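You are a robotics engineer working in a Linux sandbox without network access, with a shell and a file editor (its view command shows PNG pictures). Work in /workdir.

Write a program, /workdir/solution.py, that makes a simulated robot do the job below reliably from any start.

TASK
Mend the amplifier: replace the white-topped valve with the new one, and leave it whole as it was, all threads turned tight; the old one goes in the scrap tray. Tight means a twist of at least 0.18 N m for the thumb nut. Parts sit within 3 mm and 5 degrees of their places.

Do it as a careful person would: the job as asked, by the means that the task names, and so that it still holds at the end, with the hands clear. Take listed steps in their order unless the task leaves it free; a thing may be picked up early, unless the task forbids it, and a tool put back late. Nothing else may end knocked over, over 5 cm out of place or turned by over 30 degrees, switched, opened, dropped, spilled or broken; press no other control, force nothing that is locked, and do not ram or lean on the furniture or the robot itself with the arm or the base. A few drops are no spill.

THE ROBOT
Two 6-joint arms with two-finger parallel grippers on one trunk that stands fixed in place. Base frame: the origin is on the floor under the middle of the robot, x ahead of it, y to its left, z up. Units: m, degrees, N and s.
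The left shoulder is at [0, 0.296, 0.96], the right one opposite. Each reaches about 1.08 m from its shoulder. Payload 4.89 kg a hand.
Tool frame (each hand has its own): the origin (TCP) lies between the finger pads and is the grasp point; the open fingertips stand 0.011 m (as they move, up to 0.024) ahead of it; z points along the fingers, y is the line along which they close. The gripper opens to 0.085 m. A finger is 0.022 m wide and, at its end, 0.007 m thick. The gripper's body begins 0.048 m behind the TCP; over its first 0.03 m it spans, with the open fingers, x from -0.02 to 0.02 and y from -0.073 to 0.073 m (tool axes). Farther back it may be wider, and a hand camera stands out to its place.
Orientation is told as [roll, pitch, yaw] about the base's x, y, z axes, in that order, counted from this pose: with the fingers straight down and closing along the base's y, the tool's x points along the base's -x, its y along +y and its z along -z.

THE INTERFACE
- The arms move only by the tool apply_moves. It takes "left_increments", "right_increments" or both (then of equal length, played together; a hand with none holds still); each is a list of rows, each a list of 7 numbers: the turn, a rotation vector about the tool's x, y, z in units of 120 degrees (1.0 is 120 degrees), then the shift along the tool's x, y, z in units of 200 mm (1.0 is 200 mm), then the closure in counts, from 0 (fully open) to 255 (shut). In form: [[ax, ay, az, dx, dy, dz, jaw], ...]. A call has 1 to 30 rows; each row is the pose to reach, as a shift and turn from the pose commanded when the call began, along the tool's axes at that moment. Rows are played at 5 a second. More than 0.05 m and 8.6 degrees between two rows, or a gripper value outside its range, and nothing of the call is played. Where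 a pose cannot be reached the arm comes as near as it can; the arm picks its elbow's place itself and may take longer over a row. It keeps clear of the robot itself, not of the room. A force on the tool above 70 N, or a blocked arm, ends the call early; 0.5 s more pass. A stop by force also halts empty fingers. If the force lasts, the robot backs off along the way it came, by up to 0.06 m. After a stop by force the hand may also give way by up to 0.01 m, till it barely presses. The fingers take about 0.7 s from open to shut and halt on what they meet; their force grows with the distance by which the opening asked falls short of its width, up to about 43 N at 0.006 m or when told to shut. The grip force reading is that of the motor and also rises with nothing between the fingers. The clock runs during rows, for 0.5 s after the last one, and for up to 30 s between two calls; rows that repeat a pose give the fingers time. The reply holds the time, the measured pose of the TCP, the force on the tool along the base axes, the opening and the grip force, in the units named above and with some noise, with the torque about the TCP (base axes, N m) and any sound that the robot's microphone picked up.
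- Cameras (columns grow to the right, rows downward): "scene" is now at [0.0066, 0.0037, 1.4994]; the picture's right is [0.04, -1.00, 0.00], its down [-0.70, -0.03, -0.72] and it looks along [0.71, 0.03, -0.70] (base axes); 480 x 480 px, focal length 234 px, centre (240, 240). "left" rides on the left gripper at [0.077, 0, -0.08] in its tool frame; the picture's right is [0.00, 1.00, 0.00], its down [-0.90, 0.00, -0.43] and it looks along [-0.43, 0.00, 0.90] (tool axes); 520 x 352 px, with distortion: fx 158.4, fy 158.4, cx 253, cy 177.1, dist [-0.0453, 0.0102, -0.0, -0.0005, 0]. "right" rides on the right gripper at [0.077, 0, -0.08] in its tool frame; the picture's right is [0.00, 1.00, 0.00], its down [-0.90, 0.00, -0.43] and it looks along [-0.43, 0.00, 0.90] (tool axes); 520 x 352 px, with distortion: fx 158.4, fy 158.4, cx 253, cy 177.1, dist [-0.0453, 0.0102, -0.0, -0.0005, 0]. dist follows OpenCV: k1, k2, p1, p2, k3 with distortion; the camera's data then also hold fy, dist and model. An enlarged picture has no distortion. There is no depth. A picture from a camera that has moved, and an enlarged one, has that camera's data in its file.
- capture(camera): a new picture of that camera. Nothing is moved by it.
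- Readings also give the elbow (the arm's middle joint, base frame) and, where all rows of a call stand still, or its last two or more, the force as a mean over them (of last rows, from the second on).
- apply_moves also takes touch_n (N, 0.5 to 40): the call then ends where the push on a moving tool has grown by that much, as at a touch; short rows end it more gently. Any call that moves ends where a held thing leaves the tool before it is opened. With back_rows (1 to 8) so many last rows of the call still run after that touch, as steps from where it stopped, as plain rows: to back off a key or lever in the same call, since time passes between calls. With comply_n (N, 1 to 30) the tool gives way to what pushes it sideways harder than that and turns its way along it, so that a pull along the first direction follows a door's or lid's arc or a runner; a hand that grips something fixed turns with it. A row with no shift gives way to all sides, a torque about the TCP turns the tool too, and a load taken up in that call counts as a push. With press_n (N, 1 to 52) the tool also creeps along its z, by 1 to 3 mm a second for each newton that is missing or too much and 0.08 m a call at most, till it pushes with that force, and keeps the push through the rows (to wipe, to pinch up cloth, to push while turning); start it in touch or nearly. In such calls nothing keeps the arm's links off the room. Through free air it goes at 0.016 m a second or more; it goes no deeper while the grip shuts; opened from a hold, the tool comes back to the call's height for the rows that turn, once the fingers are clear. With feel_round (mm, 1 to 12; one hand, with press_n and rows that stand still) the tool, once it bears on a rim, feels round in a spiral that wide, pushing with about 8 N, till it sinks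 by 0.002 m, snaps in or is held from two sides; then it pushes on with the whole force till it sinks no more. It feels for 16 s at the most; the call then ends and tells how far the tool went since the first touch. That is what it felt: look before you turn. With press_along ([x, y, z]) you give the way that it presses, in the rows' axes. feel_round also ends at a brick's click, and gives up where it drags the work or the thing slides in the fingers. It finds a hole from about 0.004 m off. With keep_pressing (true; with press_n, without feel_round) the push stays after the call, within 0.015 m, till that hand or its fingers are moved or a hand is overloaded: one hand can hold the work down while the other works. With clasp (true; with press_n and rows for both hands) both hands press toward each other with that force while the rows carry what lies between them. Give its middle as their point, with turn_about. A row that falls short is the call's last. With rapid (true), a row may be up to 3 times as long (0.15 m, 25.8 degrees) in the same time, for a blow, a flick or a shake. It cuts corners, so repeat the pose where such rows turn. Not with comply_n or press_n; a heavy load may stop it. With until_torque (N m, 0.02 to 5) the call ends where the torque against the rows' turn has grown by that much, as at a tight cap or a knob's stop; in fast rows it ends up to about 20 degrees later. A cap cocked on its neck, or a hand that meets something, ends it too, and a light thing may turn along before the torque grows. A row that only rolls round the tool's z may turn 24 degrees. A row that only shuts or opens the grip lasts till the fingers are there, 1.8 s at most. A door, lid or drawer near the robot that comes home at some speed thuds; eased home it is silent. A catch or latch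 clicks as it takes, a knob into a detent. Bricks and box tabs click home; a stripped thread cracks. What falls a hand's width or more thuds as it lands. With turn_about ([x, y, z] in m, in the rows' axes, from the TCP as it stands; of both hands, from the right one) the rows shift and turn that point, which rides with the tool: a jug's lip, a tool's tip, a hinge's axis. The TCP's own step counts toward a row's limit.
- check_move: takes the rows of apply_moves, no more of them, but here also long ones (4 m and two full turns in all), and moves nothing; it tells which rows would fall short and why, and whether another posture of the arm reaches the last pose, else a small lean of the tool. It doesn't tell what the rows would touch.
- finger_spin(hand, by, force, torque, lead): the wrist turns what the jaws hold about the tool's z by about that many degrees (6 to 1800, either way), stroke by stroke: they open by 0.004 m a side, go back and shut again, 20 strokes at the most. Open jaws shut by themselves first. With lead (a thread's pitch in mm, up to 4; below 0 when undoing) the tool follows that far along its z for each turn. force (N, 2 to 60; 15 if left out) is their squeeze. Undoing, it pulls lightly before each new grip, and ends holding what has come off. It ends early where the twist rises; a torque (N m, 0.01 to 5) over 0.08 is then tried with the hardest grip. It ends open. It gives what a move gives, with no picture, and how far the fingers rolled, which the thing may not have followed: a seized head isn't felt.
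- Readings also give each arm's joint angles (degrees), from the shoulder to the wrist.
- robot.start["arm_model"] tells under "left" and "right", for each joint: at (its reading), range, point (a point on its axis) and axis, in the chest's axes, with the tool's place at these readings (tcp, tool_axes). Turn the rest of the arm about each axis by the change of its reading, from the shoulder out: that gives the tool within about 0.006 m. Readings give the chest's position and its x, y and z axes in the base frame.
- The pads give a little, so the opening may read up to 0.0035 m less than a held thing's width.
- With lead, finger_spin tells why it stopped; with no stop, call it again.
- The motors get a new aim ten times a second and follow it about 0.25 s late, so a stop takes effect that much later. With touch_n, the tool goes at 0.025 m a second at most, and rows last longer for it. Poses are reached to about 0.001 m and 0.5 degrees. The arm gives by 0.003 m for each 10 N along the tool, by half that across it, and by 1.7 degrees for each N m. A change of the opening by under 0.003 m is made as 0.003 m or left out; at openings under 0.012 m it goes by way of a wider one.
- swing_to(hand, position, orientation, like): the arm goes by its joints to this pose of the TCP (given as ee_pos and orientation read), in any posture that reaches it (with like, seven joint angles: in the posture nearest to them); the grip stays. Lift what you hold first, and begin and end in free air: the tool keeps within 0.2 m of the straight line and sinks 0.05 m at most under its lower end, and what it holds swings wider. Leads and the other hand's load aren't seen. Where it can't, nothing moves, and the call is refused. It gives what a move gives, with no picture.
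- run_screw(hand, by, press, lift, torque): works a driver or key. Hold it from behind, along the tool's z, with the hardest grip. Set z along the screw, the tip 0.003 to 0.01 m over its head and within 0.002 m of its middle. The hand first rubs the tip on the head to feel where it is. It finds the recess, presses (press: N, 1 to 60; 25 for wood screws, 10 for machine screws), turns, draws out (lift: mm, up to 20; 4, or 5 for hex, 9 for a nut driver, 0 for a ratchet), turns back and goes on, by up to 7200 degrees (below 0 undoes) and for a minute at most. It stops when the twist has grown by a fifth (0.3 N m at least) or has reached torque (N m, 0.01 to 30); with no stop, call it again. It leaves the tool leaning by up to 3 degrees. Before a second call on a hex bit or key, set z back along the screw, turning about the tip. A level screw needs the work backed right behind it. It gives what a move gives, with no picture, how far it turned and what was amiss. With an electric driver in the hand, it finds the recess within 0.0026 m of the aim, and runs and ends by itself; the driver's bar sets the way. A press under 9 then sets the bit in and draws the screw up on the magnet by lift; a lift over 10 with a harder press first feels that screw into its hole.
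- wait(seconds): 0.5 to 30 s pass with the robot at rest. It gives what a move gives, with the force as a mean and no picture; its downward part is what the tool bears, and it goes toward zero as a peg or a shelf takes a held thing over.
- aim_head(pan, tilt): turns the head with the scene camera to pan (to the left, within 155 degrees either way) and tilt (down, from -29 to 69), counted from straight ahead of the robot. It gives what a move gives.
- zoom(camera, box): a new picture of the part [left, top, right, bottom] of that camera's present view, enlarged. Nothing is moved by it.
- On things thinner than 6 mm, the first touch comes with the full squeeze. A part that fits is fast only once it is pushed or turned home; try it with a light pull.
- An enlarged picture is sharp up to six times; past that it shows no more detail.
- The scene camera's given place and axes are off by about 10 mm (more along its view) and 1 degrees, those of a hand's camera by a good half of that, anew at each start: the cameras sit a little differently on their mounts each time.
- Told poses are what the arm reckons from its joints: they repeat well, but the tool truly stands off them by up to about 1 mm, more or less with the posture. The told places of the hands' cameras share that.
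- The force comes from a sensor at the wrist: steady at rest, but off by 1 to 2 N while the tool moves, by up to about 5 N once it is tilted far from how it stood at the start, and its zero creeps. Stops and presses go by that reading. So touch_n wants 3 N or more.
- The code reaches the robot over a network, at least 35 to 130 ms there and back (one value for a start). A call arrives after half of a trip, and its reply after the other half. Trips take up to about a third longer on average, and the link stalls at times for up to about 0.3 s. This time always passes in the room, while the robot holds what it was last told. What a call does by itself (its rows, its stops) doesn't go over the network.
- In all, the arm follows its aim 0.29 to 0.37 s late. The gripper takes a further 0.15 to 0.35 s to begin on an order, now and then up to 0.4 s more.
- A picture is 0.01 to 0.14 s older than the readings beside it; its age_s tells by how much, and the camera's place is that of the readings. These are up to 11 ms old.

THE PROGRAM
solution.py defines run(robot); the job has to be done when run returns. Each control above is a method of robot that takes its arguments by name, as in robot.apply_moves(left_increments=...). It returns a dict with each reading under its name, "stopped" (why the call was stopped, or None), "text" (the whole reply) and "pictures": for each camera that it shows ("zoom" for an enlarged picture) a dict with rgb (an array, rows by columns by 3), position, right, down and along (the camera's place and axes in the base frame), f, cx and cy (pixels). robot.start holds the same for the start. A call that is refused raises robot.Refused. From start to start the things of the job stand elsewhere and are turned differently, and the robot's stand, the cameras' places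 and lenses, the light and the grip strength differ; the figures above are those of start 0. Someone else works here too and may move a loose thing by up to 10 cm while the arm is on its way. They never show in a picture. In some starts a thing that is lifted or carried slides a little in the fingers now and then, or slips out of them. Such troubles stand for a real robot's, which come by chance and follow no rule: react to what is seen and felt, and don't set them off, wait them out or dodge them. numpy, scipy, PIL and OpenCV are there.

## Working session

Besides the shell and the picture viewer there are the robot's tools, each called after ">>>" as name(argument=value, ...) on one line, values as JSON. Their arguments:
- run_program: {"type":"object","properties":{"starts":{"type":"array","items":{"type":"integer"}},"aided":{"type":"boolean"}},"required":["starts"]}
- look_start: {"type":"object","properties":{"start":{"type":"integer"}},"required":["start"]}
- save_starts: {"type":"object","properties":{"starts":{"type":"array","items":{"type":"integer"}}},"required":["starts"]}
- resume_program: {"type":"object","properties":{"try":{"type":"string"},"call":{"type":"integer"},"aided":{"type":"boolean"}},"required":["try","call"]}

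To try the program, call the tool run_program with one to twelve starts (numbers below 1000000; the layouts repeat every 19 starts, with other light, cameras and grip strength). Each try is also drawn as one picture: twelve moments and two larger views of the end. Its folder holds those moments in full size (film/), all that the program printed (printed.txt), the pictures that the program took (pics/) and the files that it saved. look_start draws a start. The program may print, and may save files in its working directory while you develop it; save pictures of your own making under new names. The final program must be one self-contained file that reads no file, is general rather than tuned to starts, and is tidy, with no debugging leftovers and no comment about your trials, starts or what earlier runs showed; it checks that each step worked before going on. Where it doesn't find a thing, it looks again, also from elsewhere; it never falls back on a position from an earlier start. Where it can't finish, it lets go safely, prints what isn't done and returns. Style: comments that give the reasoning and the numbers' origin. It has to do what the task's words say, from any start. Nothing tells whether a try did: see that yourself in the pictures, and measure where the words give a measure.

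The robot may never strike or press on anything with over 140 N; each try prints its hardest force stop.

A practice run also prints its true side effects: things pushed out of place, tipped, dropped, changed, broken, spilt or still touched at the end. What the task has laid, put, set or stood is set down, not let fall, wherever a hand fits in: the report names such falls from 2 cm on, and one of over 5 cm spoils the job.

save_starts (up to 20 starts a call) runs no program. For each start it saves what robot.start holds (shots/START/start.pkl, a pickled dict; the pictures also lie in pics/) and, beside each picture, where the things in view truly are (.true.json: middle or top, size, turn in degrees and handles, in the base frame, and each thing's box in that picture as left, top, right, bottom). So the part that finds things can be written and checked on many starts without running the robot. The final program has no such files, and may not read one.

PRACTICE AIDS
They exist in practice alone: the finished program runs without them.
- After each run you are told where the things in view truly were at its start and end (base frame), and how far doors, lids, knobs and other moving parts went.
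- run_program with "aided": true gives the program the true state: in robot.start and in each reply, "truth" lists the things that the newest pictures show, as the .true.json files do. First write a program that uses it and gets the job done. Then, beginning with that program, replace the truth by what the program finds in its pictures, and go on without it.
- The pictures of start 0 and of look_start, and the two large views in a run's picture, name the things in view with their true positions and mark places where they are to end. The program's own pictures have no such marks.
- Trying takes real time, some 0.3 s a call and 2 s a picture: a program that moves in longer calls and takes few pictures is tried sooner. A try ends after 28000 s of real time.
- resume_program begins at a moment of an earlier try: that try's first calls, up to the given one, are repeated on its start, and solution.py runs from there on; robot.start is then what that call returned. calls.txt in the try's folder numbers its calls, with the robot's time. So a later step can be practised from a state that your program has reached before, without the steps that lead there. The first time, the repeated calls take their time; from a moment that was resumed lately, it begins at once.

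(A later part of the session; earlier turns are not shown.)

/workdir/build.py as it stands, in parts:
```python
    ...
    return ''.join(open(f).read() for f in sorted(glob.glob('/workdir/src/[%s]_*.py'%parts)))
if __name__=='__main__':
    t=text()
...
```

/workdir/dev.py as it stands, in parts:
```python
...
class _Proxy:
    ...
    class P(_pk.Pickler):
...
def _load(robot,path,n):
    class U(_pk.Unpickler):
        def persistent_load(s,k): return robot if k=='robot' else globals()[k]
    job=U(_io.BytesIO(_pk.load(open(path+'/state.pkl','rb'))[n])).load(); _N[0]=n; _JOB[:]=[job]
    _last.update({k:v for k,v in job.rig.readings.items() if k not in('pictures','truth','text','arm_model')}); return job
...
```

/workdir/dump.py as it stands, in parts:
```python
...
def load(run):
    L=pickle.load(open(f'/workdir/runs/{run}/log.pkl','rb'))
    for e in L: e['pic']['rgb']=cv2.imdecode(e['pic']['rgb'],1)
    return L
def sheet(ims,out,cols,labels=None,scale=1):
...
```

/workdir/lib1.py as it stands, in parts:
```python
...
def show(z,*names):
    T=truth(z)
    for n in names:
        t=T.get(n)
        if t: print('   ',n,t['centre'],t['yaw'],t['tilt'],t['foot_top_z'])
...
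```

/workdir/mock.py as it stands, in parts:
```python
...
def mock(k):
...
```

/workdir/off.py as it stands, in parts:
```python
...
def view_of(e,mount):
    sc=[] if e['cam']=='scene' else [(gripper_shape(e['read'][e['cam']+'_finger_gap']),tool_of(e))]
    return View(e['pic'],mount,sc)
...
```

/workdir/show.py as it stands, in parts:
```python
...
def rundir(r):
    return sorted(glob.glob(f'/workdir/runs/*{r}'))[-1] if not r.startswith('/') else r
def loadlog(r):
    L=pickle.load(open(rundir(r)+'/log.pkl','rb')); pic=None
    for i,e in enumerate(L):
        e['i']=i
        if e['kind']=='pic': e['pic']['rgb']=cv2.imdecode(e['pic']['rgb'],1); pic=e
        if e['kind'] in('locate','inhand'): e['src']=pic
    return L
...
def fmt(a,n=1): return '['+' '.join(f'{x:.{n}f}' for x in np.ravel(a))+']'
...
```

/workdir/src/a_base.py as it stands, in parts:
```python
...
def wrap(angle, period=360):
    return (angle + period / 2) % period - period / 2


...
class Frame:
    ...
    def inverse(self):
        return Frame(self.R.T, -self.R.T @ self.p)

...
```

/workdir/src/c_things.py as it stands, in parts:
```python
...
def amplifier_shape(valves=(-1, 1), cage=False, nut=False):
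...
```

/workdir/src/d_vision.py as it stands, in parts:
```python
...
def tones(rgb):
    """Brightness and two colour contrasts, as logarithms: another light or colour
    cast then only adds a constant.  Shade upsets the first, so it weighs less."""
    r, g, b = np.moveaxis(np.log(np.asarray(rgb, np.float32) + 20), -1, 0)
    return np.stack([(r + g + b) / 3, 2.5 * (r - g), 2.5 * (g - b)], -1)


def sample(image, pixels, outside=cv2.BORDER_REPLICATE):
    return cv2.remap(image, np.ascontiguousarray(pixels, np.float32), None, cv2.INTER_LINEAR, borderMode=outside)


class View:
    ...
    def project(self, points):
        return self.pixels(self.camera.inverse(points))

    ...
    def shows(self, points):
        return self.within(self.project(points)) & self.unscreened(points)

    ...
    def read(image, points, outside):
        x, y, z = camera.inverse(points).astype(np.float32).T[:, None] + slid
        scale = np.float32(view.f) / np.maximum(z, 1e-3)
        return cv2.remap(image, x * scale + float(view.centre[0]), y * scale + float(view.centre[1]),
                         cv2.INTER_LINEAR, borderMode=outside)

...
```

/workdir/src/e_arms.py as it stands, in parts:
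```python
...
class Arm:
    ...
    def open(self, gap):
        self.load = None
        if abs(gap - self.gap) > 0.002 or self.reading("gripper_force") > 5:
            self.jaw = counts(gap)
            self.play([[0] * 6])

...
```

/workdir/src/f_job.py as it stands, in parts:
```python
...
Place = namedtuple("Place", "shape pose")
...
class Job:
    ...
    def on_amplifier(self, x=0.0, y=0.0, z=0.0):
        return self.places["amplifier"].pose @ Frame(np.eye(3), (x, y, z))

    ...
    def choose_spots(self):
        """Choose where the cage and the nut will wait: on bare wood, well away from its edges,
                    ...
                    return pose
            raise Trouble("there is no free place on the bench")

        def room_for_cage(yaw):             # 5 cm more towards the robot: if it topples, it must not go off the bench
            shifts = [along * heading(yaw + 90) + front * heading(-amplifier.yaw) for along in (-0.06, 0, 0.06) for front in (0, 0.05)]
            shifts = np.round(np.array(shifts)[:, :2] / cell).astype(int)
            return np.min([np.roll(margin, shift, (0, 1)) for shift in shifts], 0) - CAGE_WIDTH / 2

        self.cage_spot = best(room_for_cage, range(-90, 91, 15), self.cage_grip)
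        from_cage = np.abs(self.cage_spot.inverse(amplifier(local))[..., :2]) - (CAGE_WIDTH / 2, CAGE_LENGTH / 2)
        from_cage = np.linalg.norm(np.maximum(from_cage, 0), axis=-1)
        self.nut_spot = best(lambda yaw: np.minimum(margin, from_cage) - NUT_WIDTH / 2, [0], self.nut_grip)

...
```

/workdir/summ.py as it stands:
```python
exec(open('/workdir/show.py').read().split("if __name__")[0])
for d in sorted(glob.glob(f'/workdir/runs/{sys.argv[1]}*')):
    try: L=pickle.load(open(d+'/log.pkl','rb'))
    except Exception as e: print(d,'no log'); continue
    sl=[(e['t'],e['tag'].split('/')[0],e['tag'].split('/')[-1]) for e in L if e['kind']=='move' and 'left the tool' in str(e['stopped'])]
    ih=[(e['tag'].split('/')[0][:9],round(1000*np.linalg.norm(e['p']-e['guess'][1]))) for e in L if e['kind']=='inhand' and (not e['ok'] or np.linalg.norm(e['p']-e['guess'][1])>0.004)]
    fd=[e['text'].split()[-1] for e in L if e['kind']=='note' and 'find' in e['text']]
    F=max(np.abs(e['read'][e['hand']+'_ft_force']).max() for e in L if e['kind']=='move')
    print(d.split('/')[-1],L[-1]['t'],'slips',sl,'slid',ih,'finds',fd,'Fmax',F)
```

>>> run_program(starts=[57,39,40,41,42,49,43,44,45,46,47,48], aided=true)

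```text
start 57: the program ran to its end; ended at 581 s after 293 calls; force stops 0; side effects: none; picture: runs/044_start57/film.png
truly, at the start (base frame, m): guitar amplifier middle [0.753, -0.168, 0.926], turned -87.0 degrees; valve cage middle [0.732, -0.169, 0.948], turned -87.0 degrees; brown output valve middle [0.734, -0.212, 0.934], turned -87.0 degrees; new valve middle [0.702, 0.025, 0.904], turned -98.0 degrees; thumb nut middle [0.732, -0.169, 0.998], turned -87.0 degrees; white-topped valve middle [0.73, -0.126, 0.937], turned -87.0 degrees; scrap top [0.781, 0.16, 0.854], turned -71.0 degrees
truly, at the end (base frame, m): guitar amplifier middle [0.753, -0.168, 0.926], turned -87.0 degrees; valve cage middle [0.732, -0.169, 0.948], turned -87.0 degrees; brown output valve middle [0.734, -0.212, 0.934], turned -87.0 degrees; new valve middle [0.73, -0.127, 0.937], turned -87.0 degrees; thumb nut middle [0.732, -0.169, 0.998], turned 47.0 degrees; white-topped valve middle [0.782, 0.162, 0.87], turned 108.0 degrees; scrap top [0.781, 0.16, 0.854], turned -71.0 degrees
truly, parts that move: a string tuning key turns from -3600 (shut) to 1080 (open) degrees: 0 at the start, 0 to 0 on the way, 0 at the end; d string tuning key turns from -3600 (shut) to 1080 (open) degrees: 0 at the start, 0 to 0 on the way, 0 at the end; tuner power key slides from 0 (shut) to 2 (open) mm: -0 at the start, -0 to -0 on the way, -0 at the end; low e string tuning key turns from -3600 (shut) to 1080 (open) degrees: 0 at the start, 0 to 0 on the way, 0 at the end
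144.6 take_off_nut/unscrew_nut/park_nut/carry_nut/carry ['heard: thud', 'stopped in row 30 (right hand): the held thing left the tool; the commanded']
178.5 unscrew_nut/put_nut_aside/park_nut/carry_nut/carry ['stopped in row 5 (right hand): the held thing left the tool; the commanded ']
The amplifier is mended.
time 581.1

start 39: the program ran to its end; ended at 435 s after 219 calls; force stops 0; side effects: none; picture: runs/044_start39/film.png
truly, at the start (base frame, m): guitar amplifier middle [0.633, -0.172, 0.926], turned -93.0 degrees; valve cage middle [0.612, -0.171, 0.948], turned -93.0 degrees; brown output valve middle [0.61, -0.214, 0.934], turned -93.0 degrees; new valve middle [0.606, 0.125, 0.904], turned -72.0 degrees; thumb nut middle [0.612, -0.171, 0.998], turned -93.0 degrees; white-topped valve middle [0.614, -0.128, 0.937], turned -93.0 degrees; scrap top [0.623, 0.242, 0.854], turned -84.0 degrees; valve holder middle [0.606, 0.125, 0.861], turned -72.0 degrees; scrap tray middle [0.623, 0.242, 0.865], turned -84.0 degrees
truly, at the end (base frame, m): guitar amplifier middle [0.633, -0.172, 0.926], turned -93.0 degrees; valve cage middle [0.613, -0.171, 0.948], turned -93.0 degrees; brown output valve middle [0.61, -0.214, 0.934], turned -93.0 degrees; new valve middle [0.614, -0.128, 0.937], turned -93.0 degrees; thumb nut middle [0.612, -0.171, 0.998], turned -114.0 degrees; white-topped valve middle [0.617, 0.242, 0.87], turned 95.0 degrees; scrap top [0.623, 0.242, 0.854], turned -84.0 degrees; scrap tray middle [0.623, 0.242, 0.865], turned -84.0 degrees
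truly, parts that move: tuner power key slides from 0 (shut) to 2 (open) mm: -0 at the start, -0 to -0 on the way, -0 at the end; low e string tuning key turns from -3600 (shut) to 1080 (open) degrees: 0 at the start, 0 to 0 on the way, 0 at the end; a string tuning key turns from -3600 (shut) to 1080 (open) degrees: 0 at the start, 0 to 0 on the way, 0 at the end; d string tuning key turns from -3600 (shut) to 1080 (open) degrees: 0 at the start, 0 to 0 on the way, 0 at the end
The amplifier is mended.
time 435.4

start 40: the program ran to its end; ended at 580 s after 255 calls; force stops 0; side effects: va cage on the floor; picture: runs/044_start40/film.png
truly, at the start (base frame, m): guitar amplifier middle [0.637, -0.14, 0.926], turned -78.0 degrees; valve cage middle [0.617, -0.145, 0.948], turned -78.0 degrees; brown output valve middle [0.626, -0.187, 0.934], turned -78.0 degrees; new valve middle [0.78, 0.091, 0.904], turned -94.0 degrees; thumb nut middle [0.617, -0.145, 0.998], turned -78.0 degrees; white-topped valve middle [0.608, -0.103, 0.937], turned -78.0 degrees; scrap top [0.677, 0.293, 0.854], turned -120.0 degrees; scrap tray middle [0.677, 0.293, 0.865], turned -120.0 degrees
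truly, at the end (base frame, m): guitar amplifier middle [0.637, -0.14, 0.926], turned -78.0 degrees; valve cage middle [0.239, -0.286, 0.028], turned -89.0 degrees; brown output valve middle [0.626, -0.187, 0.934], turned -78.0 degrees; new valve middle [0.607, -0.103, 0.937], turned -78.0 degrees; thumb nut middle [0.618, -0.513, 0.857], turned 169.0 degrees; white-topped valve middle [0.68, 0.291, 0.87], turned 59.0 degrees; scrap top [0.678, 0.293, 0.854], turned -120.0 degrees
truly, parts that move: tuner power key slides from 0 (shut) to 2 (open) mm: -0 at the start, -0 to -0 on the way, -0 at the end; low e string tuning key turns from -3600 (shut) to 1080 (open) degrees: 0 at the start, 0 to 0 on the way, 0 at the end; a string tuning key turns from -3600 (shut) to 1080 (open) degrees: 0 at the start, 0 to 0 on the way, 0 at the end; d string tuning key turns from -3600 (shut) to 1080 (open) degrees: 0 at the start, 0 to 0 on the way, 0 at the end
296.3 put_cage_back/seat_cage/carry_cage ['stopped in row 12 (right hand): the held thing left the tool; the commanded']
299.3 put_cage_back/find_cage/changes/rest/travel ['heard: thud, thud']
GAVE UP Trouble('the cage could not be gripped') ['run:1749', 'g:1845', 'put_cage_back:1586', 'seat_cage:1595', 'pick:1104']
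Stopped, because the cage could not be gripped. Not done: put the cage back; put the nut back and tighten it.
time 580.5

start 41: the program ran to its end; ended at 435 s after 222 calls; force stops 0; side effects: none; picture: runs/044_start41/film.png
truly, at the start (base frame, m): guitar amplifier middle [0.678, -0.069, 0.926], turned -114.0 degrees; valve cage middle [0.659, -0.061, 0.948], turned -114.0 degrees; brown output valve middle [0.642, -0.1, 0.934], turned -114.0 degrees; new valve middle [0.667, 0.138, 0.904], turned -82.0 degrees; thumb nut middle [0.659, -0.061, 0.998], turned -114.0 degrees; white-topped valve middle [0.676, -0.021, 0.937], turned -114.0 degrees; scrap top [0.746, 0.277, 0.854], turned -78.0 degrees
truly, at the end (base frame, m): guitar amplifier middle [0.678, -0.069, 0.926], turned -114.0 degrees; valve cage middle [0.658, -0.061, 0.948], turned -113.0 degrees; brown output valve middle [0.642, -0.1, 0.934], turned -114.0 degrees; new valve middle [0.676, -0.021, 0.937], turned -114.0 degrees; thumb nut middle [0.659, -0.061, 0.998], turned -106.0 degrees; white-topped valve middle [0.75, 0.278, 0.87], turned 101.0 degrees; scrap top [0.746, 0.277, 0.854], turned -78.0 degrees
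truly, parts that move: a string tuning key turns from -3600 (shut) to 1080 (open) degrees: 0 at the start, 0 to 0 on the way, 0 at the end; d string tuning key turns from -3600 (shut) to 1080 (open) degrees: 0 at the start, 0 to 0 on the way, 0 at the end; tuner power key slides from 0 (shut) to 2 (open) mm: -0 at the start, -0 to -0 on the way, -0 at the end; low e string tuning key turns from -3600 (shut) to 1080 (open) degrees: 0 at the start, 0 to 0 on the way, 0 at the end
The amplifier is mended.
time 435.4

start 42: the program ran to its end; ended at 52 s after 29 calls; force stops 0; side effects: none; picture: runs/044_start42/film.png
truly, at the start (base frame, m): guitar amplifier middle [0.65, 0.373, 0.926], turned -49.0 degrees; valve cage middle [0.634, 0.359, 0.948], turned -49.0 degrees; brown output valve middle [0.663, 0.327, 0.934], turned -49.0 degrees; new valve middle [0.497, 0.485, 0.904], turned -47.0 degrees; thumb nut middle [0.634, 0.359, 0.998], turned -49.0 degrees; white-topped valve middle [0.606, 0.392, 0.937], turned -49.0 degrees; scrap top [0.283, 0.646, 0.854], turned -35.0 degrees; scrap tray middle [0.283, 0.646, 0.865], turned -35.0 degrees; valve holder middle [0.497, 0.485, 0.861], turned -47.0 degrees
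truly, at the end (base frame, m): guitar amplifier middle [0.65, 0.373, 0.926], turned -49.0 degrees; valve cage middle [0.634, 0.359, 0.948], turned -49.0 degrees; brown output valve middle [0.663, 0.327, 0.934], turned -49.0 degrees; new valve middle [0.497, 0.485, 0.904], turned -47.0 degrees; thumb nut middle [0.634, 0.359, 0.998], turned -49.0 degrees; white-topped valve middle [0.606, 0.392, 0.937], turned -49.0 degrees; scrap top [0.283, 0.646, 0.854], turned -35.0 degrees; valve holder middle [0.497, 0.485, 0.861], turned -47.0 degrees
truly, parts that move: a string tuning key turns from -3600 (shut) to 1080 (open) degrees: 0 at the start, 0 to 0 on the way, 0 at the end; d string tuning key turns from -3600 (shut) to 1080 (open) degrees: 0 at the start, 0 to 0 on the way, 0 at the end; tuner power key slides from 0 (shut) to 2 (open) mm: -0 at the start, -0 to -0 on the way, -0 at the end; low e string tuning key turns from -3600 (shut) to 1080 (open) degrees: 0 at the start, 0 to 0 on the way, 0 at the end; high e string tuning key turns from -3600 (shut) to 1080 (open) degrees: -0 at the start, -0 to -0 on the way, -0 at the end; b string tuning key turns from -3600 (shut) to 1080 (open) degrees: -0 at the start, -0 to -0 on the way, -0 at the end
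GAVE UP Trouble('there is no free place on the bench') ['run:1749', 'survey:1156', 'choose_spots:1257', 'best:1250']
Stopped, because there is no free place on the bench. Not done: find the amplifier, the new valve and the tray; take off the thumb nut; take off the cage; put the white-topped valve in the tray; fit the new valve; put the cage back; put the nut back and tighten it.
time 51.5

start 49: the program ran to its end; ended at 491 s after 237 calls; force stops 0; side effects: none; picture: runs/044_start49/film.png
truly, at the start (base frame, m): guitar amplifier middle [0.736, -0.122, 0.926], turned -99.0 degrees; valve cage middle [0.715, -0.118, 0.948], turned -99.0 degrees; brown output valve middle [0.708, -0.161, 0.934], turned -99.0 degrees; new valve middle [0.828, 0.114, 0.904], turned -64.0 degrees; thumb nut middle [0.715, -0.118, 0.998], turned -99.0 degrees; white-topped valve middle [0.722, -0.076, 0.937], turned -99.0 degrees; scrap top [0.821, 0.272, 0.854], turned -57.0 degrees
truly, at the end (base frame, m): guitar amplifier middle [0.736, -0.122, 0.926], turned -99.0 degrees; valve cage middle [0.715, -0.118, 0.948], turned -99.0 degrees; brown output valve middle [0.708, -0.161, 0.934], turned -99.0 degrees; new valve middle [0.722, -0.076, 0.937], turned -99.0 degrees; thumb nut middle [0.715, -0.118, 0.998], turned -120.0 degrees; white-topped valve middle [0.813, 0.268, 0.87], turned 120.0 degrees; scrap top [0.821, 0.272, 0.854], turned -57.0 degrees
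truly, parts that move: tuner power key slides from 0 (shut) to 2 (open) mm: -0 at the start, -0 to -0 on the way, -0 at the end; low e string tuning key turns from -3600 (shut) to 1080 (open) degrees: 0 at the start, 0 to 0 on the way, 0 at the end; a string tuning key turns from -3600 (shut) to 1080 (open) degrees: 0 at the start, 0 to 0 on the way, 0 at the end; d string tuning key turns from -3600 (shut) to 1080 (open) degrees: 0 at the start, 0 to 0 on the way, 0 at the end
The amplifier is mended.
time 490.8

start 43: the program ran to its end; ended at 51 s after 29 calls; force stops 0; side effects: none; picture: runs/044_start43/film.png
truly, at the start (base frame, m): guitar amplifier middle [0.651, -0.058, 0.926], turned -77.0 degrees; valve cage middle [0.63, -0.063, 0.948], turned -77.0 degrees; brown output valve middle [0.64, -0.105, 0.934], turned -77.0 degrees; new valve middle [0.601, 0.135, 0.904], turned -114.0 degrees; thumb nut middle [0.63, -0.063, 0.998], turned -77.0 degrees; white-topped valve middle [0.62, -0.021, 0.937], turned -77.0 degrees; scrap top [0.623, 0.297, 0.854], turned -71.0 degrees; valve holder middle [0.601, 0.135, 0.861], turned -114.0 degrees; scrap tray middle [0.623, 0.297, 0.865], turned -71.0 degrees
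truly, at the end (base frame, m): guitar amplifier middle [0.651, -0.058, 0.926], turned -77.0 degrees; valve cage middle [0.63, -0.063, 0.948], turned -77.0 degrees; brown output valve middle [0.64, -0.105, 0.934], turned -77.0 degrees; new valve middle [0.601, 0.135, 0.904], turned -114.0 degrees; thumb nut middle [0.63, -0.063, 0.998], turned -77.0 degrees; white-topped valve middle [0.62, -0.021, 0.937], turned -77.0 degrees; scrap top [0.623, 0.297, 0.854], turned -71.0 degrees; scrap tray middle [0.623, 0.297, 0.865], turned -71.0 degrees
truly, parts that move: a string tuning key turns from -3600 (shut) to 1080 (open) degrees: 0 at the start, 0 to 0 on the way, 0 at the end; d string tuning key turns from -3600 (shut) to 1080 (open) degrees: 0 at the start, 0 to 0 on the way, 0 at the end; tuner power key slides from 0 (shut) to 2 (open) mm: -0 at the start, -0 to -0 on the way, -0 at the end; low e string tuning key turns from -3600 (shut) to 1080 (open) degrees: 0 at the start, 0 to 0 on the way, 0 at the end
GAVE UP Trouble('there is no free place on the bench') ['run:1749', 'survey:1156', 'choose_spots:1257', 'best:1250']
Stopped, because there is no free place on the bench. Not done: find the amplifier, the new valve and the tray; take off the thumb nut; take off the cage; put the white-topped valve in the tray; fit the new valve; put the cage back; put the nut back and tighten it.
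time 51.1

start 44: the program ran to its end; ended at 474 s after 238 calls; force stops 0; side effects: none; picture: runs/044_start44/film.png
truly, at the start (base frame, m): guitar amplifier middle [0.758, -0.148, 0.926], turned -78.0 degrees; valve cage middle [0.738, -0.153, 0.948], turned -78.0 degrees; brown output valve middle [0.747, -0.195, 0.934], turned -78.0 degrees; new valve middle [0.771, 0.058, 0.904], turned -97.0 degrees; thumb nut middle [0.738, -0.153, 0.998], turned -78.0 degrees; white-topped valve middle [0.729, -0.111, 0.937], turned -78.0 degrees; scrap top [0.761, 0.17, 0.854], turned -101.0 degrees
truly, at the end (base frame, m): guitar amplifier middle [0.758, -0.148, 0.926], turned -78.0 degrees; valve cage middle [0.738, -0.152, 0.948], turned -78.0 degrees; brown output valve middle [0.747, -0.195, 0.934], turned -78.0 degrees; new valve middle [0.729, -0.111, 0.937], turned -78.0 degrees; thumb nut middle [0.738, -0.153, 0.998], turned -148.0 degrees; white-topped valve middle [0.761, 0.172, 0.87], turned 68.0 degrees; scrap top [0.761, 0.17, 0.854], turned -101.0 degrees
truly, parts that move: a string tuning key turns from -3600 (shut) to 1080 (open) degrees: 0 at the start, 0 to 0 on the way, 0 at the end; d string tuning key turns from -3600 (shut) to 1080 (open) degrees: 0 at the start, 0 to 0 on the way, 0 at the end; tuner power key slides from 0 (shut) to 2 (open) mm: -0 at the start, -0 to -0 on the way, -0 at the end; low e string tuning key turns from -3600 (shut) to 1080 (open) degrees: 0 at the start, 0 to 0 on the way, 0 at the end
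The amplifier is mended.
time 474.3

start 45: the program ran to its end; ended at 442 s after 217 calls; force stops 0; side effects: none; picture: runs/044_start45/film.png
truly, at the start (base frame, m): guitar amplifier middle [0.731, -0.193, 0.926], turned -120.0 degrees; valve cage middle [0.713, -0.182, 0.948], turned -120.0 degrees; brown output valve middle [0.692, -0.219, 0.934], turned -120.0 degrees; new valve middle [0.801, 0.091, 0.904], turned -100.0 degrees; thumb nut middle [0.713, -0.182, 0.998], turned -120.0 degrees; white-topped valve middle [0.735, -0.145, 0.937], turned -120.0 degrees; scrap top [0.762, 0.239, 0.854], turned -63.0 degrees
truly, at the end (base frame, m): guitar amplifier middle [0.731, -0.193, 0.926], turned -120.0 degrees; valve cage middle [0.713, -0.183, 0.948], turned -120.0 degrees; brown output valve middle [0.692, -0.219, 0.934], turned -120.0 degrees; new valve middle [0.734, -0.145, 0.937], turned -120.0 degrees; thumb nut middle [0.713, -0.182, 0.998], turned -114.0 degrees; white-topped valve middle [0.763, 0.236, 0.87], turned 117.0 degrees; scrap top [0.762, 0.239, 0.854], turned -63.0 degrees
truly, parts that move: a string tuning key turns from -3600 (shut) to 1080 (open) degrees: 0 at the start, 0 to 0 on the way, 0 at the end; d string tuning key turns from -3600 (shut) to 1080 (open) degrees: 0 at the start, 0 to 0 on the way, 0 at the end; tuner power key slides from 0 (shut) to 2 (open) mm: -0 at the start, -0 to -0 on the way, -0 at the end; low e string tuning key turns from -3600 (shut) to 1080 (open) degrees: 0 at the start, 0 to 0 on the way, 0 at the end
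The amplifier is mended.
time 442.4

start 46: the program ran to its end; ended at 446 s after 221 calls; force stops 0; side effects: none; picture: runs/044_start46/film.png
truly, at the start (base frame, m): guitar amplifier middle [0.691, -0.035, 0.926], turned -102.0 degrees; valve cage middle [0.67, -0.03, 0.948], turned -102.0 degrees; brown output valve middle [0.661, -0.073, 0.934], turned -102.0 degrees; new valve middle [0.692, 0.156, 0.904], turned -81.0 degrees; thumb nut middle [0.67, -0.03, 0.998], turned -102.0 degrees; white-topped valve middle [0.679, 0.012, 0.937], turned -102.0 degrees; scrap top [0.78, 0.294, 0.854], turned -96.0 degrees
truly, at the end (base frame, m): guitar amplifier middle [0.691, -0.035, 0.926], turned -102.0 degrees; valve cage middle [0.67, -0.03, 0.948], turned -102.0 degrees; brown output valve middle [0.661, -0.073, 0.934], turned -102.0 degrees; new valve middle [0.679, 0.012, 0.937], turned -102.0 degrees; thumb nut middle [0.67, -0.03, 0.998], turned -102.0 degrees; white-topped valve middle [0.778, 0.294, 0.87], turned 74.0 degrees; scrap top [0.78, 0.294, 0.854], turned -96.0 degrees
truly, parts that move: tuner power key slides from 0 (shut) to 2 (open) mm: -0 at the start, -0 to -0 on the way, -0 at the end; d string tuning key turns from -3600 (shut) to 1080 (open) degrees: 0 at the start, 0 to 0 on the way, 0 at the end; a string tuning key turns from -3600 (shut) to 1080 (open) degrees: 0 at the start, 0 to 0 on the way, 0 at the end; low e string tuning key turns from -3600 (shut) to 1080 (open) degrees: 0 at the start, 0 to 0 on the way, 0 at the end
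The amplifier is mended.
time 445.9

start 47: the program ran to its end; ended at 431 s after 227 calls; force stops 0; side effects: none; picture: runs/044_start47/film.png
truly, at the start (base frame, m): guitar amplifier middle [0.696, -0.061, 0.926], turned -73.0 degrees; valve cage middle [0.676, -0.067, 0.948], turned -73.0 degrees; brown output valve middle [0.689, -0.108, 0.934], turned -73.0 degrees; new valve middle [0.632, 0.154, 0.904], turned -106.0 degrees; thumb nut middle [0.676, -0.067, 0.998], turned -73.0 degrees; white-topped valve middle [0.664, -0.026, 0.937], turned -73.0 degrees; scrap top [0.728, 0.298, 0.854], turned -109.0 degrees; valve holder middle [0.632, 0.154, 0.861], turned -106.0 degrees
truly, at the end (base frame, m): guitar amplifier middle [0.696, -0.061, 0.926], turned -73.0 degrees; valve cage middle [0.677, -0.067, 0.948], turned -73.0 degrees; brown output valve middle [0.689, -0.108, 0.934], turned -73.0 degrees; new valve middle [0.664, -0.026, 0.937], turned -73.0 degrees; thumb nut middle [0.676, -0.067, 0.998], turned -88.0 degrees; white-topped valve middle [0.728, 0.301, 0.87], turned 70.0 degrees; scrap top [0.728, 0.298, 0.854], turned -109.0 degrees
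truly, parts that move: a string tuning key turns from -3600 (shut) to 1080 (open) degrees: 0 at the start, 0 to 0 on the way, 0 at the end; tuner power key slides from 0 (shut) to 2 (open) mm: -0 at the start, -0 to -0 on the way, -0 at the end; low e string tuning key turns from -3600 (shut) to 1080 (open) degrees: 0 at the start, 0 to 0 on the way, 0 at the end; d string tuning key turns from -3600 (shut) to 1080 (open) degrees: 0 at the start, 0 to 0 on the way, 0 at the end
The amplifier is mended.
time 430.6

start 48: the program ran to its end; ended at 467 s after 236 calls; force stops 0; side effects: none; picture: runs/044_start48/film.png
truly, at the start (base frame, m): guitar amplifier middle [0.661, -0.138, 0.926], turned -99.0 degrees; valve cage middle [0.64, -0.134, 0.948], turned -99.0 degrees; brown output valve middle [0.633, -0.177, 0.934], turned -99.0 degrees; new valve middle [0.608, 0.08, 0.904], turned -100.0 degrees; thumb nut middle [0.64, -0.134, 0.998], turned -99.0 degrees; white-topped valve middle [0.647, -0.092, 0.937], turned -99.0 degrees; scrap top [0.671, 0.234, 0.854], turned -96.0 degrees
truly, at the end (base frame, m): guitar amplifier middle [0.661, -0.138, 0.926], turned -99.0 degrees; valve cage middle [0.641, -0.134, 0.948], turned -99.0 degrees; brown output valve middle [0.633, -0.177, 0.934], turned -99.0 degrees; new valve middle [0.647, -0.092, 0.937], turned -99.0 degrees; thumb nut middle [0.64, -0.134, 0.998], turned -105.0 degrees; white-topped valve middle [0.669, 0.228, 0.87], turned 72.0 degrees; scrap top [0.671, 0.234, 0.854], turned -96.0 degrees
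truly, parts that move: tuner power key slides from 0 (shut) to 2 (open) mm: -0 at the start, -0 to -0 on the way, -0 at the end; low e string tuning key turns from -3600 (shut) to 1080 (open) degrees: 0 at the start, 0 to 0 on the way, 0 at the end; a string tuning key turns from -3600 (shut) to 1080 (open) degrees: 0 at the start, 0 to 0 on the way, 0 at the end; d string tuning key turns from -3600 (shut) to 1080 (open) degrees: 0 at the start, 0 to 0 on the way, 0 at the end
The amplifier is mended.
time 467.0
```

```bash
cd /workdir && python3 summ.py 044; python3 - <<'E'
exec(open('/workdir/show.py').read().split("if __name__")[0])
import io
class U(pickle.Unpickler):
    def persistent_load(s,k): return None if k=='robot' else globals()[k]
ims=[]
for r in ('044_start42','044_start43'):
    L=loadlog(r)
    E=[e for e in L if e['kind']=='pic' and 'bare_wood' in e['tag']]
    ims+=[e['pic']['rgb'] for e in E]
    ims+=[cv2.resize([e for e in L if e['kind']=='pic' and 'look_over' in e['tag']][-1]['pic']['rgb'],(352,352))]
sheet(ims,'/workdir/v/a.png',3,['']*9,0.9)
E
```

```text
044_start39 435.4 slips [] slid [] finds [] Fmax 23.9
044_start40 580.5 slips [(296.3, 'put_cage_back', 'carry_cage')] slid [('fit_new_v', 5)] finds ['find_cage', 'find_cage', 'find_cage', 'find_cage', 'find_cage', 'find_cage', 'find_cage', 'find_cage'] Fmax 22.6
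044_start41 435.4 slips [] slid [] finds [] Fmax 23.1
044_start42 51.5 slips [] slid [] finds [] Fmax 1.1
044_start43 51.1 slips [] slid [] finds [] Fmax 2.8
044_start44 474.3 slips [] slid [] finds [] Fmax 23.2
044_start45 442.4 slips [] slid [] finds [] Fmax 22.4
044_start46 445.9 slips [] slid [] finds [] Fmax 24.4
044_start47 430.6 slips [] slid [] finds [] Fmax 23.4
044_start48 467.0 slips [] slid [] finds ['find_cage'] Fmax 23.5
044_start49 490.8 slips [] slid [] finds ['find_cage'] Fmax 23.7
044_start57 581.1 slips [(144.6, 'take_off_nut', 'carry'), (178.5, 'take_off_nut', 'carry')] slid [] finds ['find_nut', 'find_nut', 'find_nut', 'find_nut'] Fmax 23.9
```

View /workdir/v/a.png

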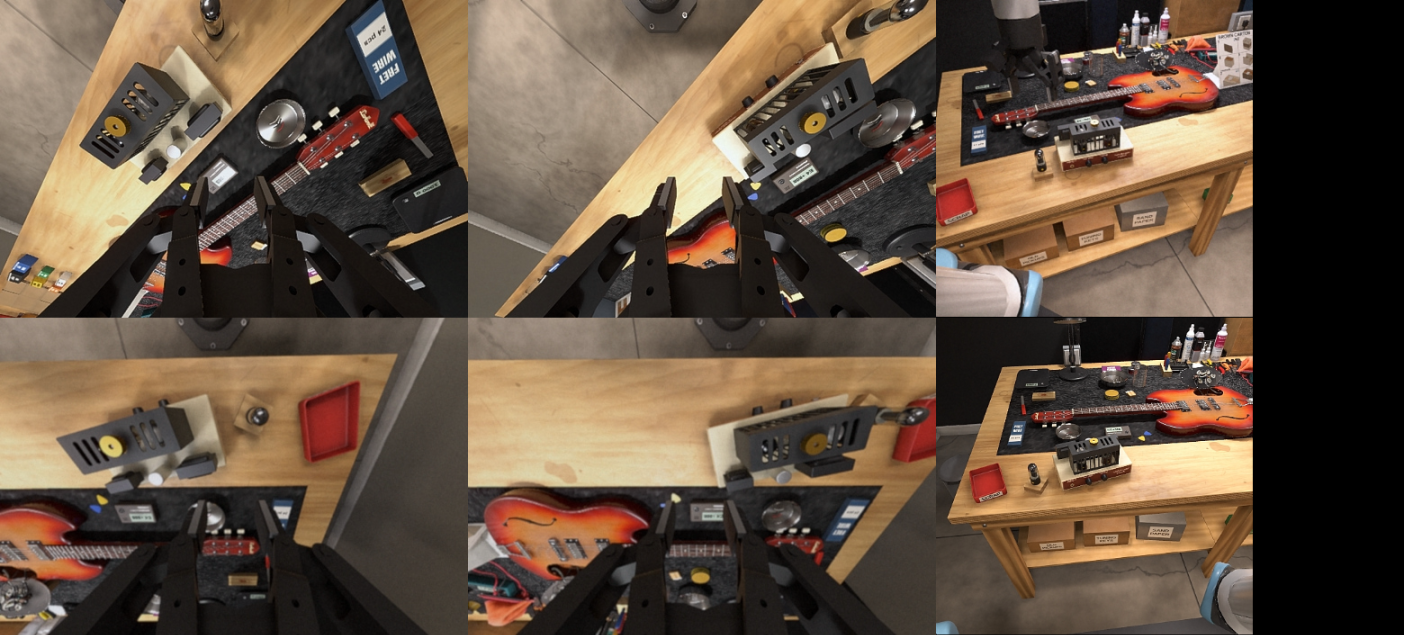

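```bash
cd /workdir && cat > t3.py <<'E'
exec(open('/workdir/mock.py').read())
import io
class U(pickle.Unpickler):
    def persistent_load(s,k): return None if k=='robot' else globals()[k]
def state(r,n=None):
    S=pickle.load(open(rundir(r)+'/state.pkl','rb')); return U(io.BytesIO(S[n or min(S)])).load()
def replay(r):
    L=loadlog(r); job=state(r)
    E=[e for e in L if e['kind']=='pic' and 'bare_wood' in e['tag']]
    arm=job.top_hand
    job.places={k:v for k,v in job.places.items() if k in('amplifier','tray','new valve')}
    job.places['amplifier']=Place(amplifier_shape(cage=True,nut=True),job.on_amplifier())
    it=iter(E)
    def look(p,r,screens=()):
        v=view_of(next(it),arm.mount); v.screens+=list(screens); return v
    arm.look=look; arm.open=lambda g:None
    keep={}
    bw=Job.bare_wood
    def b(arm,points): keep['m']=bw(job,arm,points); return keep['m']
    job.bare_wood=b
    try: job.choose_spots(); ok=True
    except Trouble as e: ok=False
    m=cv2.cvtColor(keep['m']*255,cv2.COLOR_GRAY2RGB); A=job.on_amplifier()
    def px(p): q=A.inverse(p); return (int(q[1]/.005+100.5),int(q[0]/.005+100.5))
    if hasattr(job,'cage_spot'): cv2.polylines(m,[np.array([px(job.cage_spot((x*.028,y*.078,0))) for x,y in((1,1),(1,-1),(-1,-1),(-1,1))])],True,(255,0,0))
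    if hasattr(job,'nut_spot'): cv2.circle(m,px(job.nut_spot.p),3,(0,160,0),-1)
    return ok,m[::-1,::-1].copy(),job
if __name__=='__main__':
    R=[d.split('/')[-1] for p in sys.argv[1:] for d in sorted(glob.glob('/workdir/runs/'+p+'*'))]
    out=[replay(r) for r in R]
    for r,(ok,m,job) in zip(R,out):
        A=job.on_amplifier().inverse
        print(r,ok,job.top_hand.side,[(fmt(A(getattr(job,n).p)[:2]*1000,0),round(wrap((A@getattr(job,n)).yaw))) for n in('cage_spot','nut_spot') if hasattr(job,n)])
    sheet([cv2.resize(o[1],(402,402),interpolation=cv2.INTER_NEAREST) for o in out],'/workdir/v/a.png',4,R,0.7)
E
python3 t3.py 044
```

```text
044_start39 True right [('[60 -260]', 30), ('[-20 -320]', 0)]
044_start40 True right [('[20 -280]', 0), ('[-80 -360]', 0)]
044_start41 True right [('[160 -260]', 15), ('[60 -240]', 0)]
044_start42 False left []
044_start43 False right []
044_start44 True right [('[-40 -280]', 0), ('[-120 -160]', 0)]
044_start45 True right [('[180 -240]', 30), ('[60 -220]', 0)]
044_start46 True right [('[140 -260]', 0), ('[40 -220]', 0)]
044_start47 True right [('[-80 -320]', -15), ('[-120 -180]', 0)]
044_start48 True right [('[120 -280]', 0), ('[20 -220]', 0)]
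044_start49 True right [('[140 -260]', 0), ('[40 -220]', 0)]
044_start57 True right [('[0 -280]', 0), ('[-80 -220]', 0)]
```

View /workdir/v/a.png

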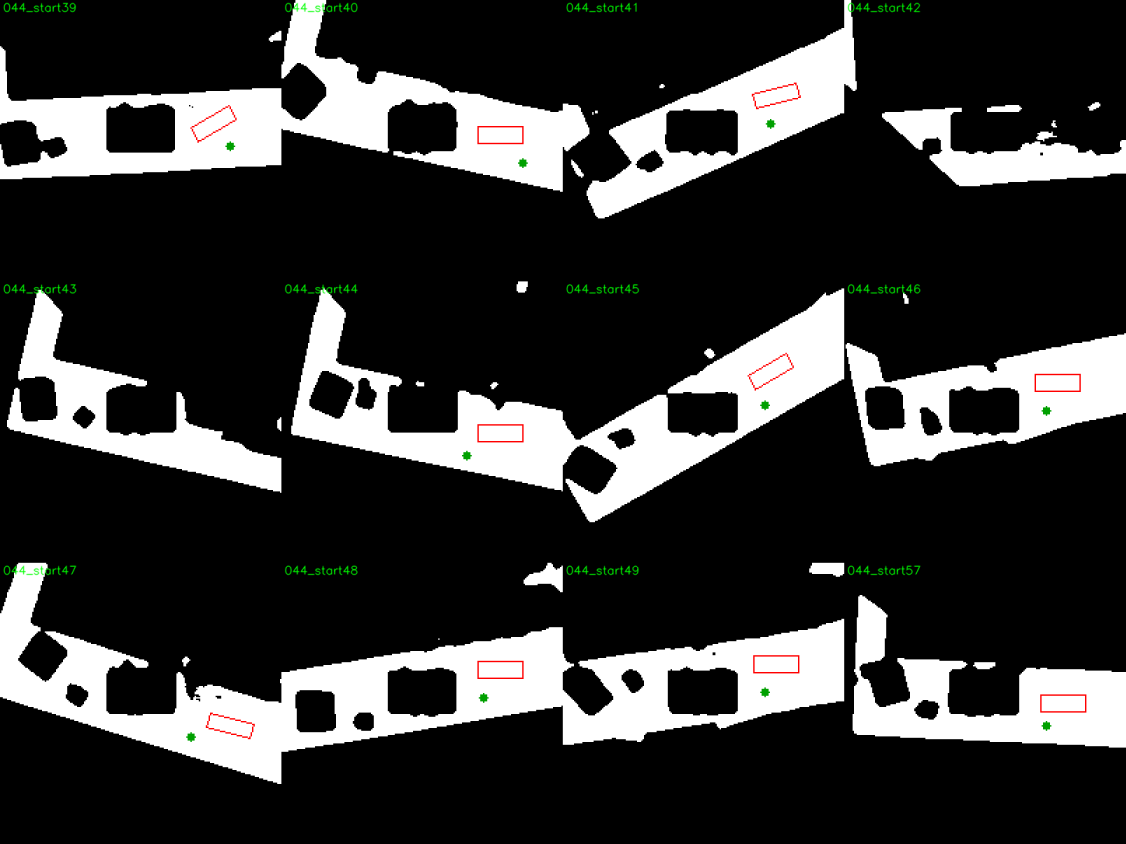

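```bash
cd /workdir && cat > t4.py <<'E'
exec(open('/workdir/t3.py').read().split("if __name__")[0])
cell=.005; ticks=np.arange(-100,101)*cell
local=np.stack(np.meshgrid(ticks,ticks,[0.0],indexing="ij"),-1)[:,:,0]
def data(r):
    L=loadlog(r); job=state(r); A=job.on_amplifier()
    job.places={k:v for k,v in job.places.items() if k in('amplifier','tray','new valve')}
    job.places['amplifier']=Place(amplifier_shape(cage=True,nut=True),A)
    V=[]
    for e in [e for e in L if e['kind']=='pic' and 'bare_wood' in e['tag']]:
        v=view_of(e,job.top_hand.mount); v.screens+=list(job.places.values()); V.append(v)
    V.append(job.first_look)
    return job,V
if __name__=='__main__':
  ims=[]
  for r in sys.argv[1:]:
    job,V=data(r); P=job.on_amplifier()(local)
    for v in V:
        c=sample(v.smooth,v.project(P)); sh=v.shows(P.reshape(-1,3)).reshape(201,201); t=tones(c)
        near=(np.abs(local[...,:2])<(.08,.22)).all(-1); w=np.median(t[sh&near],0)
        print(r,'wood',w.round(2),'x=40:',[ (c[108,j].round().astype(int).tolist(),t[108,j].round(2).tolist().__repr__()[:0]+fmt(t[108,j],2)) for j in(60,45,30) if sh[108,j]],'floor',fmt(t[60,100],2) if sh[60,100] else '')
        ims.append(cv2.resize((c*sh[...,None])[::-1,::-1].astype(np.uint8),(402,402)))
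  sheet(ims,'/workdir/v/a.png',3,['']*len(ims),0.8)
E
python3 t4.py 044_start42 044_start43 044_start47
```

```text
044_start42 wood [5.04 0.53 0.77] x=40: [([231, 219, 167], '[5.41 0.12 0.61]')] floor [4.97 0.25 0.32]
044_start42 wood [5.3  0.44 0.69] x=40: [([239, 238, 201], '[5.50 0.02 0.39]'), ([241, 233, 186], '[5.48 0.08 0.51]')] floor [4.65 0.30 0.36]
044_start42 wood [5.1  0.59 0.73] x=40: [([246, 235, 195], '[5.50 0.10 0.43]'), ([246, 230, 186], '[5.48 0.16 0.48]'), ([246, 235, 192], '[5.49 0.11 0.46]')] floor [4.66 0.90 1.15]
044_start43 wood [4.93 0.57 0.79] x=40: [([216, 189, 145], '[5.30 0.30 0.60]'), ([219, 205, 163], '[5.37 0.15 0.52]')] floor 
044_start43 wood [5.09 0.54 0.77] x=40: [([218, 194, 149], '[5.32 0.26 0.59]'), ([219, 201, 165], '[5.36 0.20 0.45]'), ([220, 207, 166], '[5.38 0.14 0.49]')] floor 
044_start43 wood [5.07 0.64 0.91] x=40: [([254, 228, 171], '[5.46 0.26 0.65]'), ([253, 230, 175], '[5.47 0.23 0.62]'), ([254, 241, 189], '[5.51 0.12 0.56]')] floor [4.96 0.82 0.93]
044_start47 wood [4.94 0.6  0.9 ] x=40: [([232, 212, 156], '[5.38 0.21 0.70]')] floor 
044_start47 wood [5.13 0.52 0.83] x=40: [([240, 217, 170], '[5.43 0.23 0.56]'), ([240, 221, 174], '[5.44 0.19 0.55]'), ([233, 209, 156], '[5.38 0.25 0.66]')] floor 
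044_start47 wood [5.01 0.5  0.88] x=40: [([240, 220, 167], '[5.42 0.20 0.63]'), ([243, 230, 177], '[5.46 0.13 0.60]'), ([219, 207, 158], '[5.36 0.13 0.61]')] floor [4.72 0.28 0.39]
```

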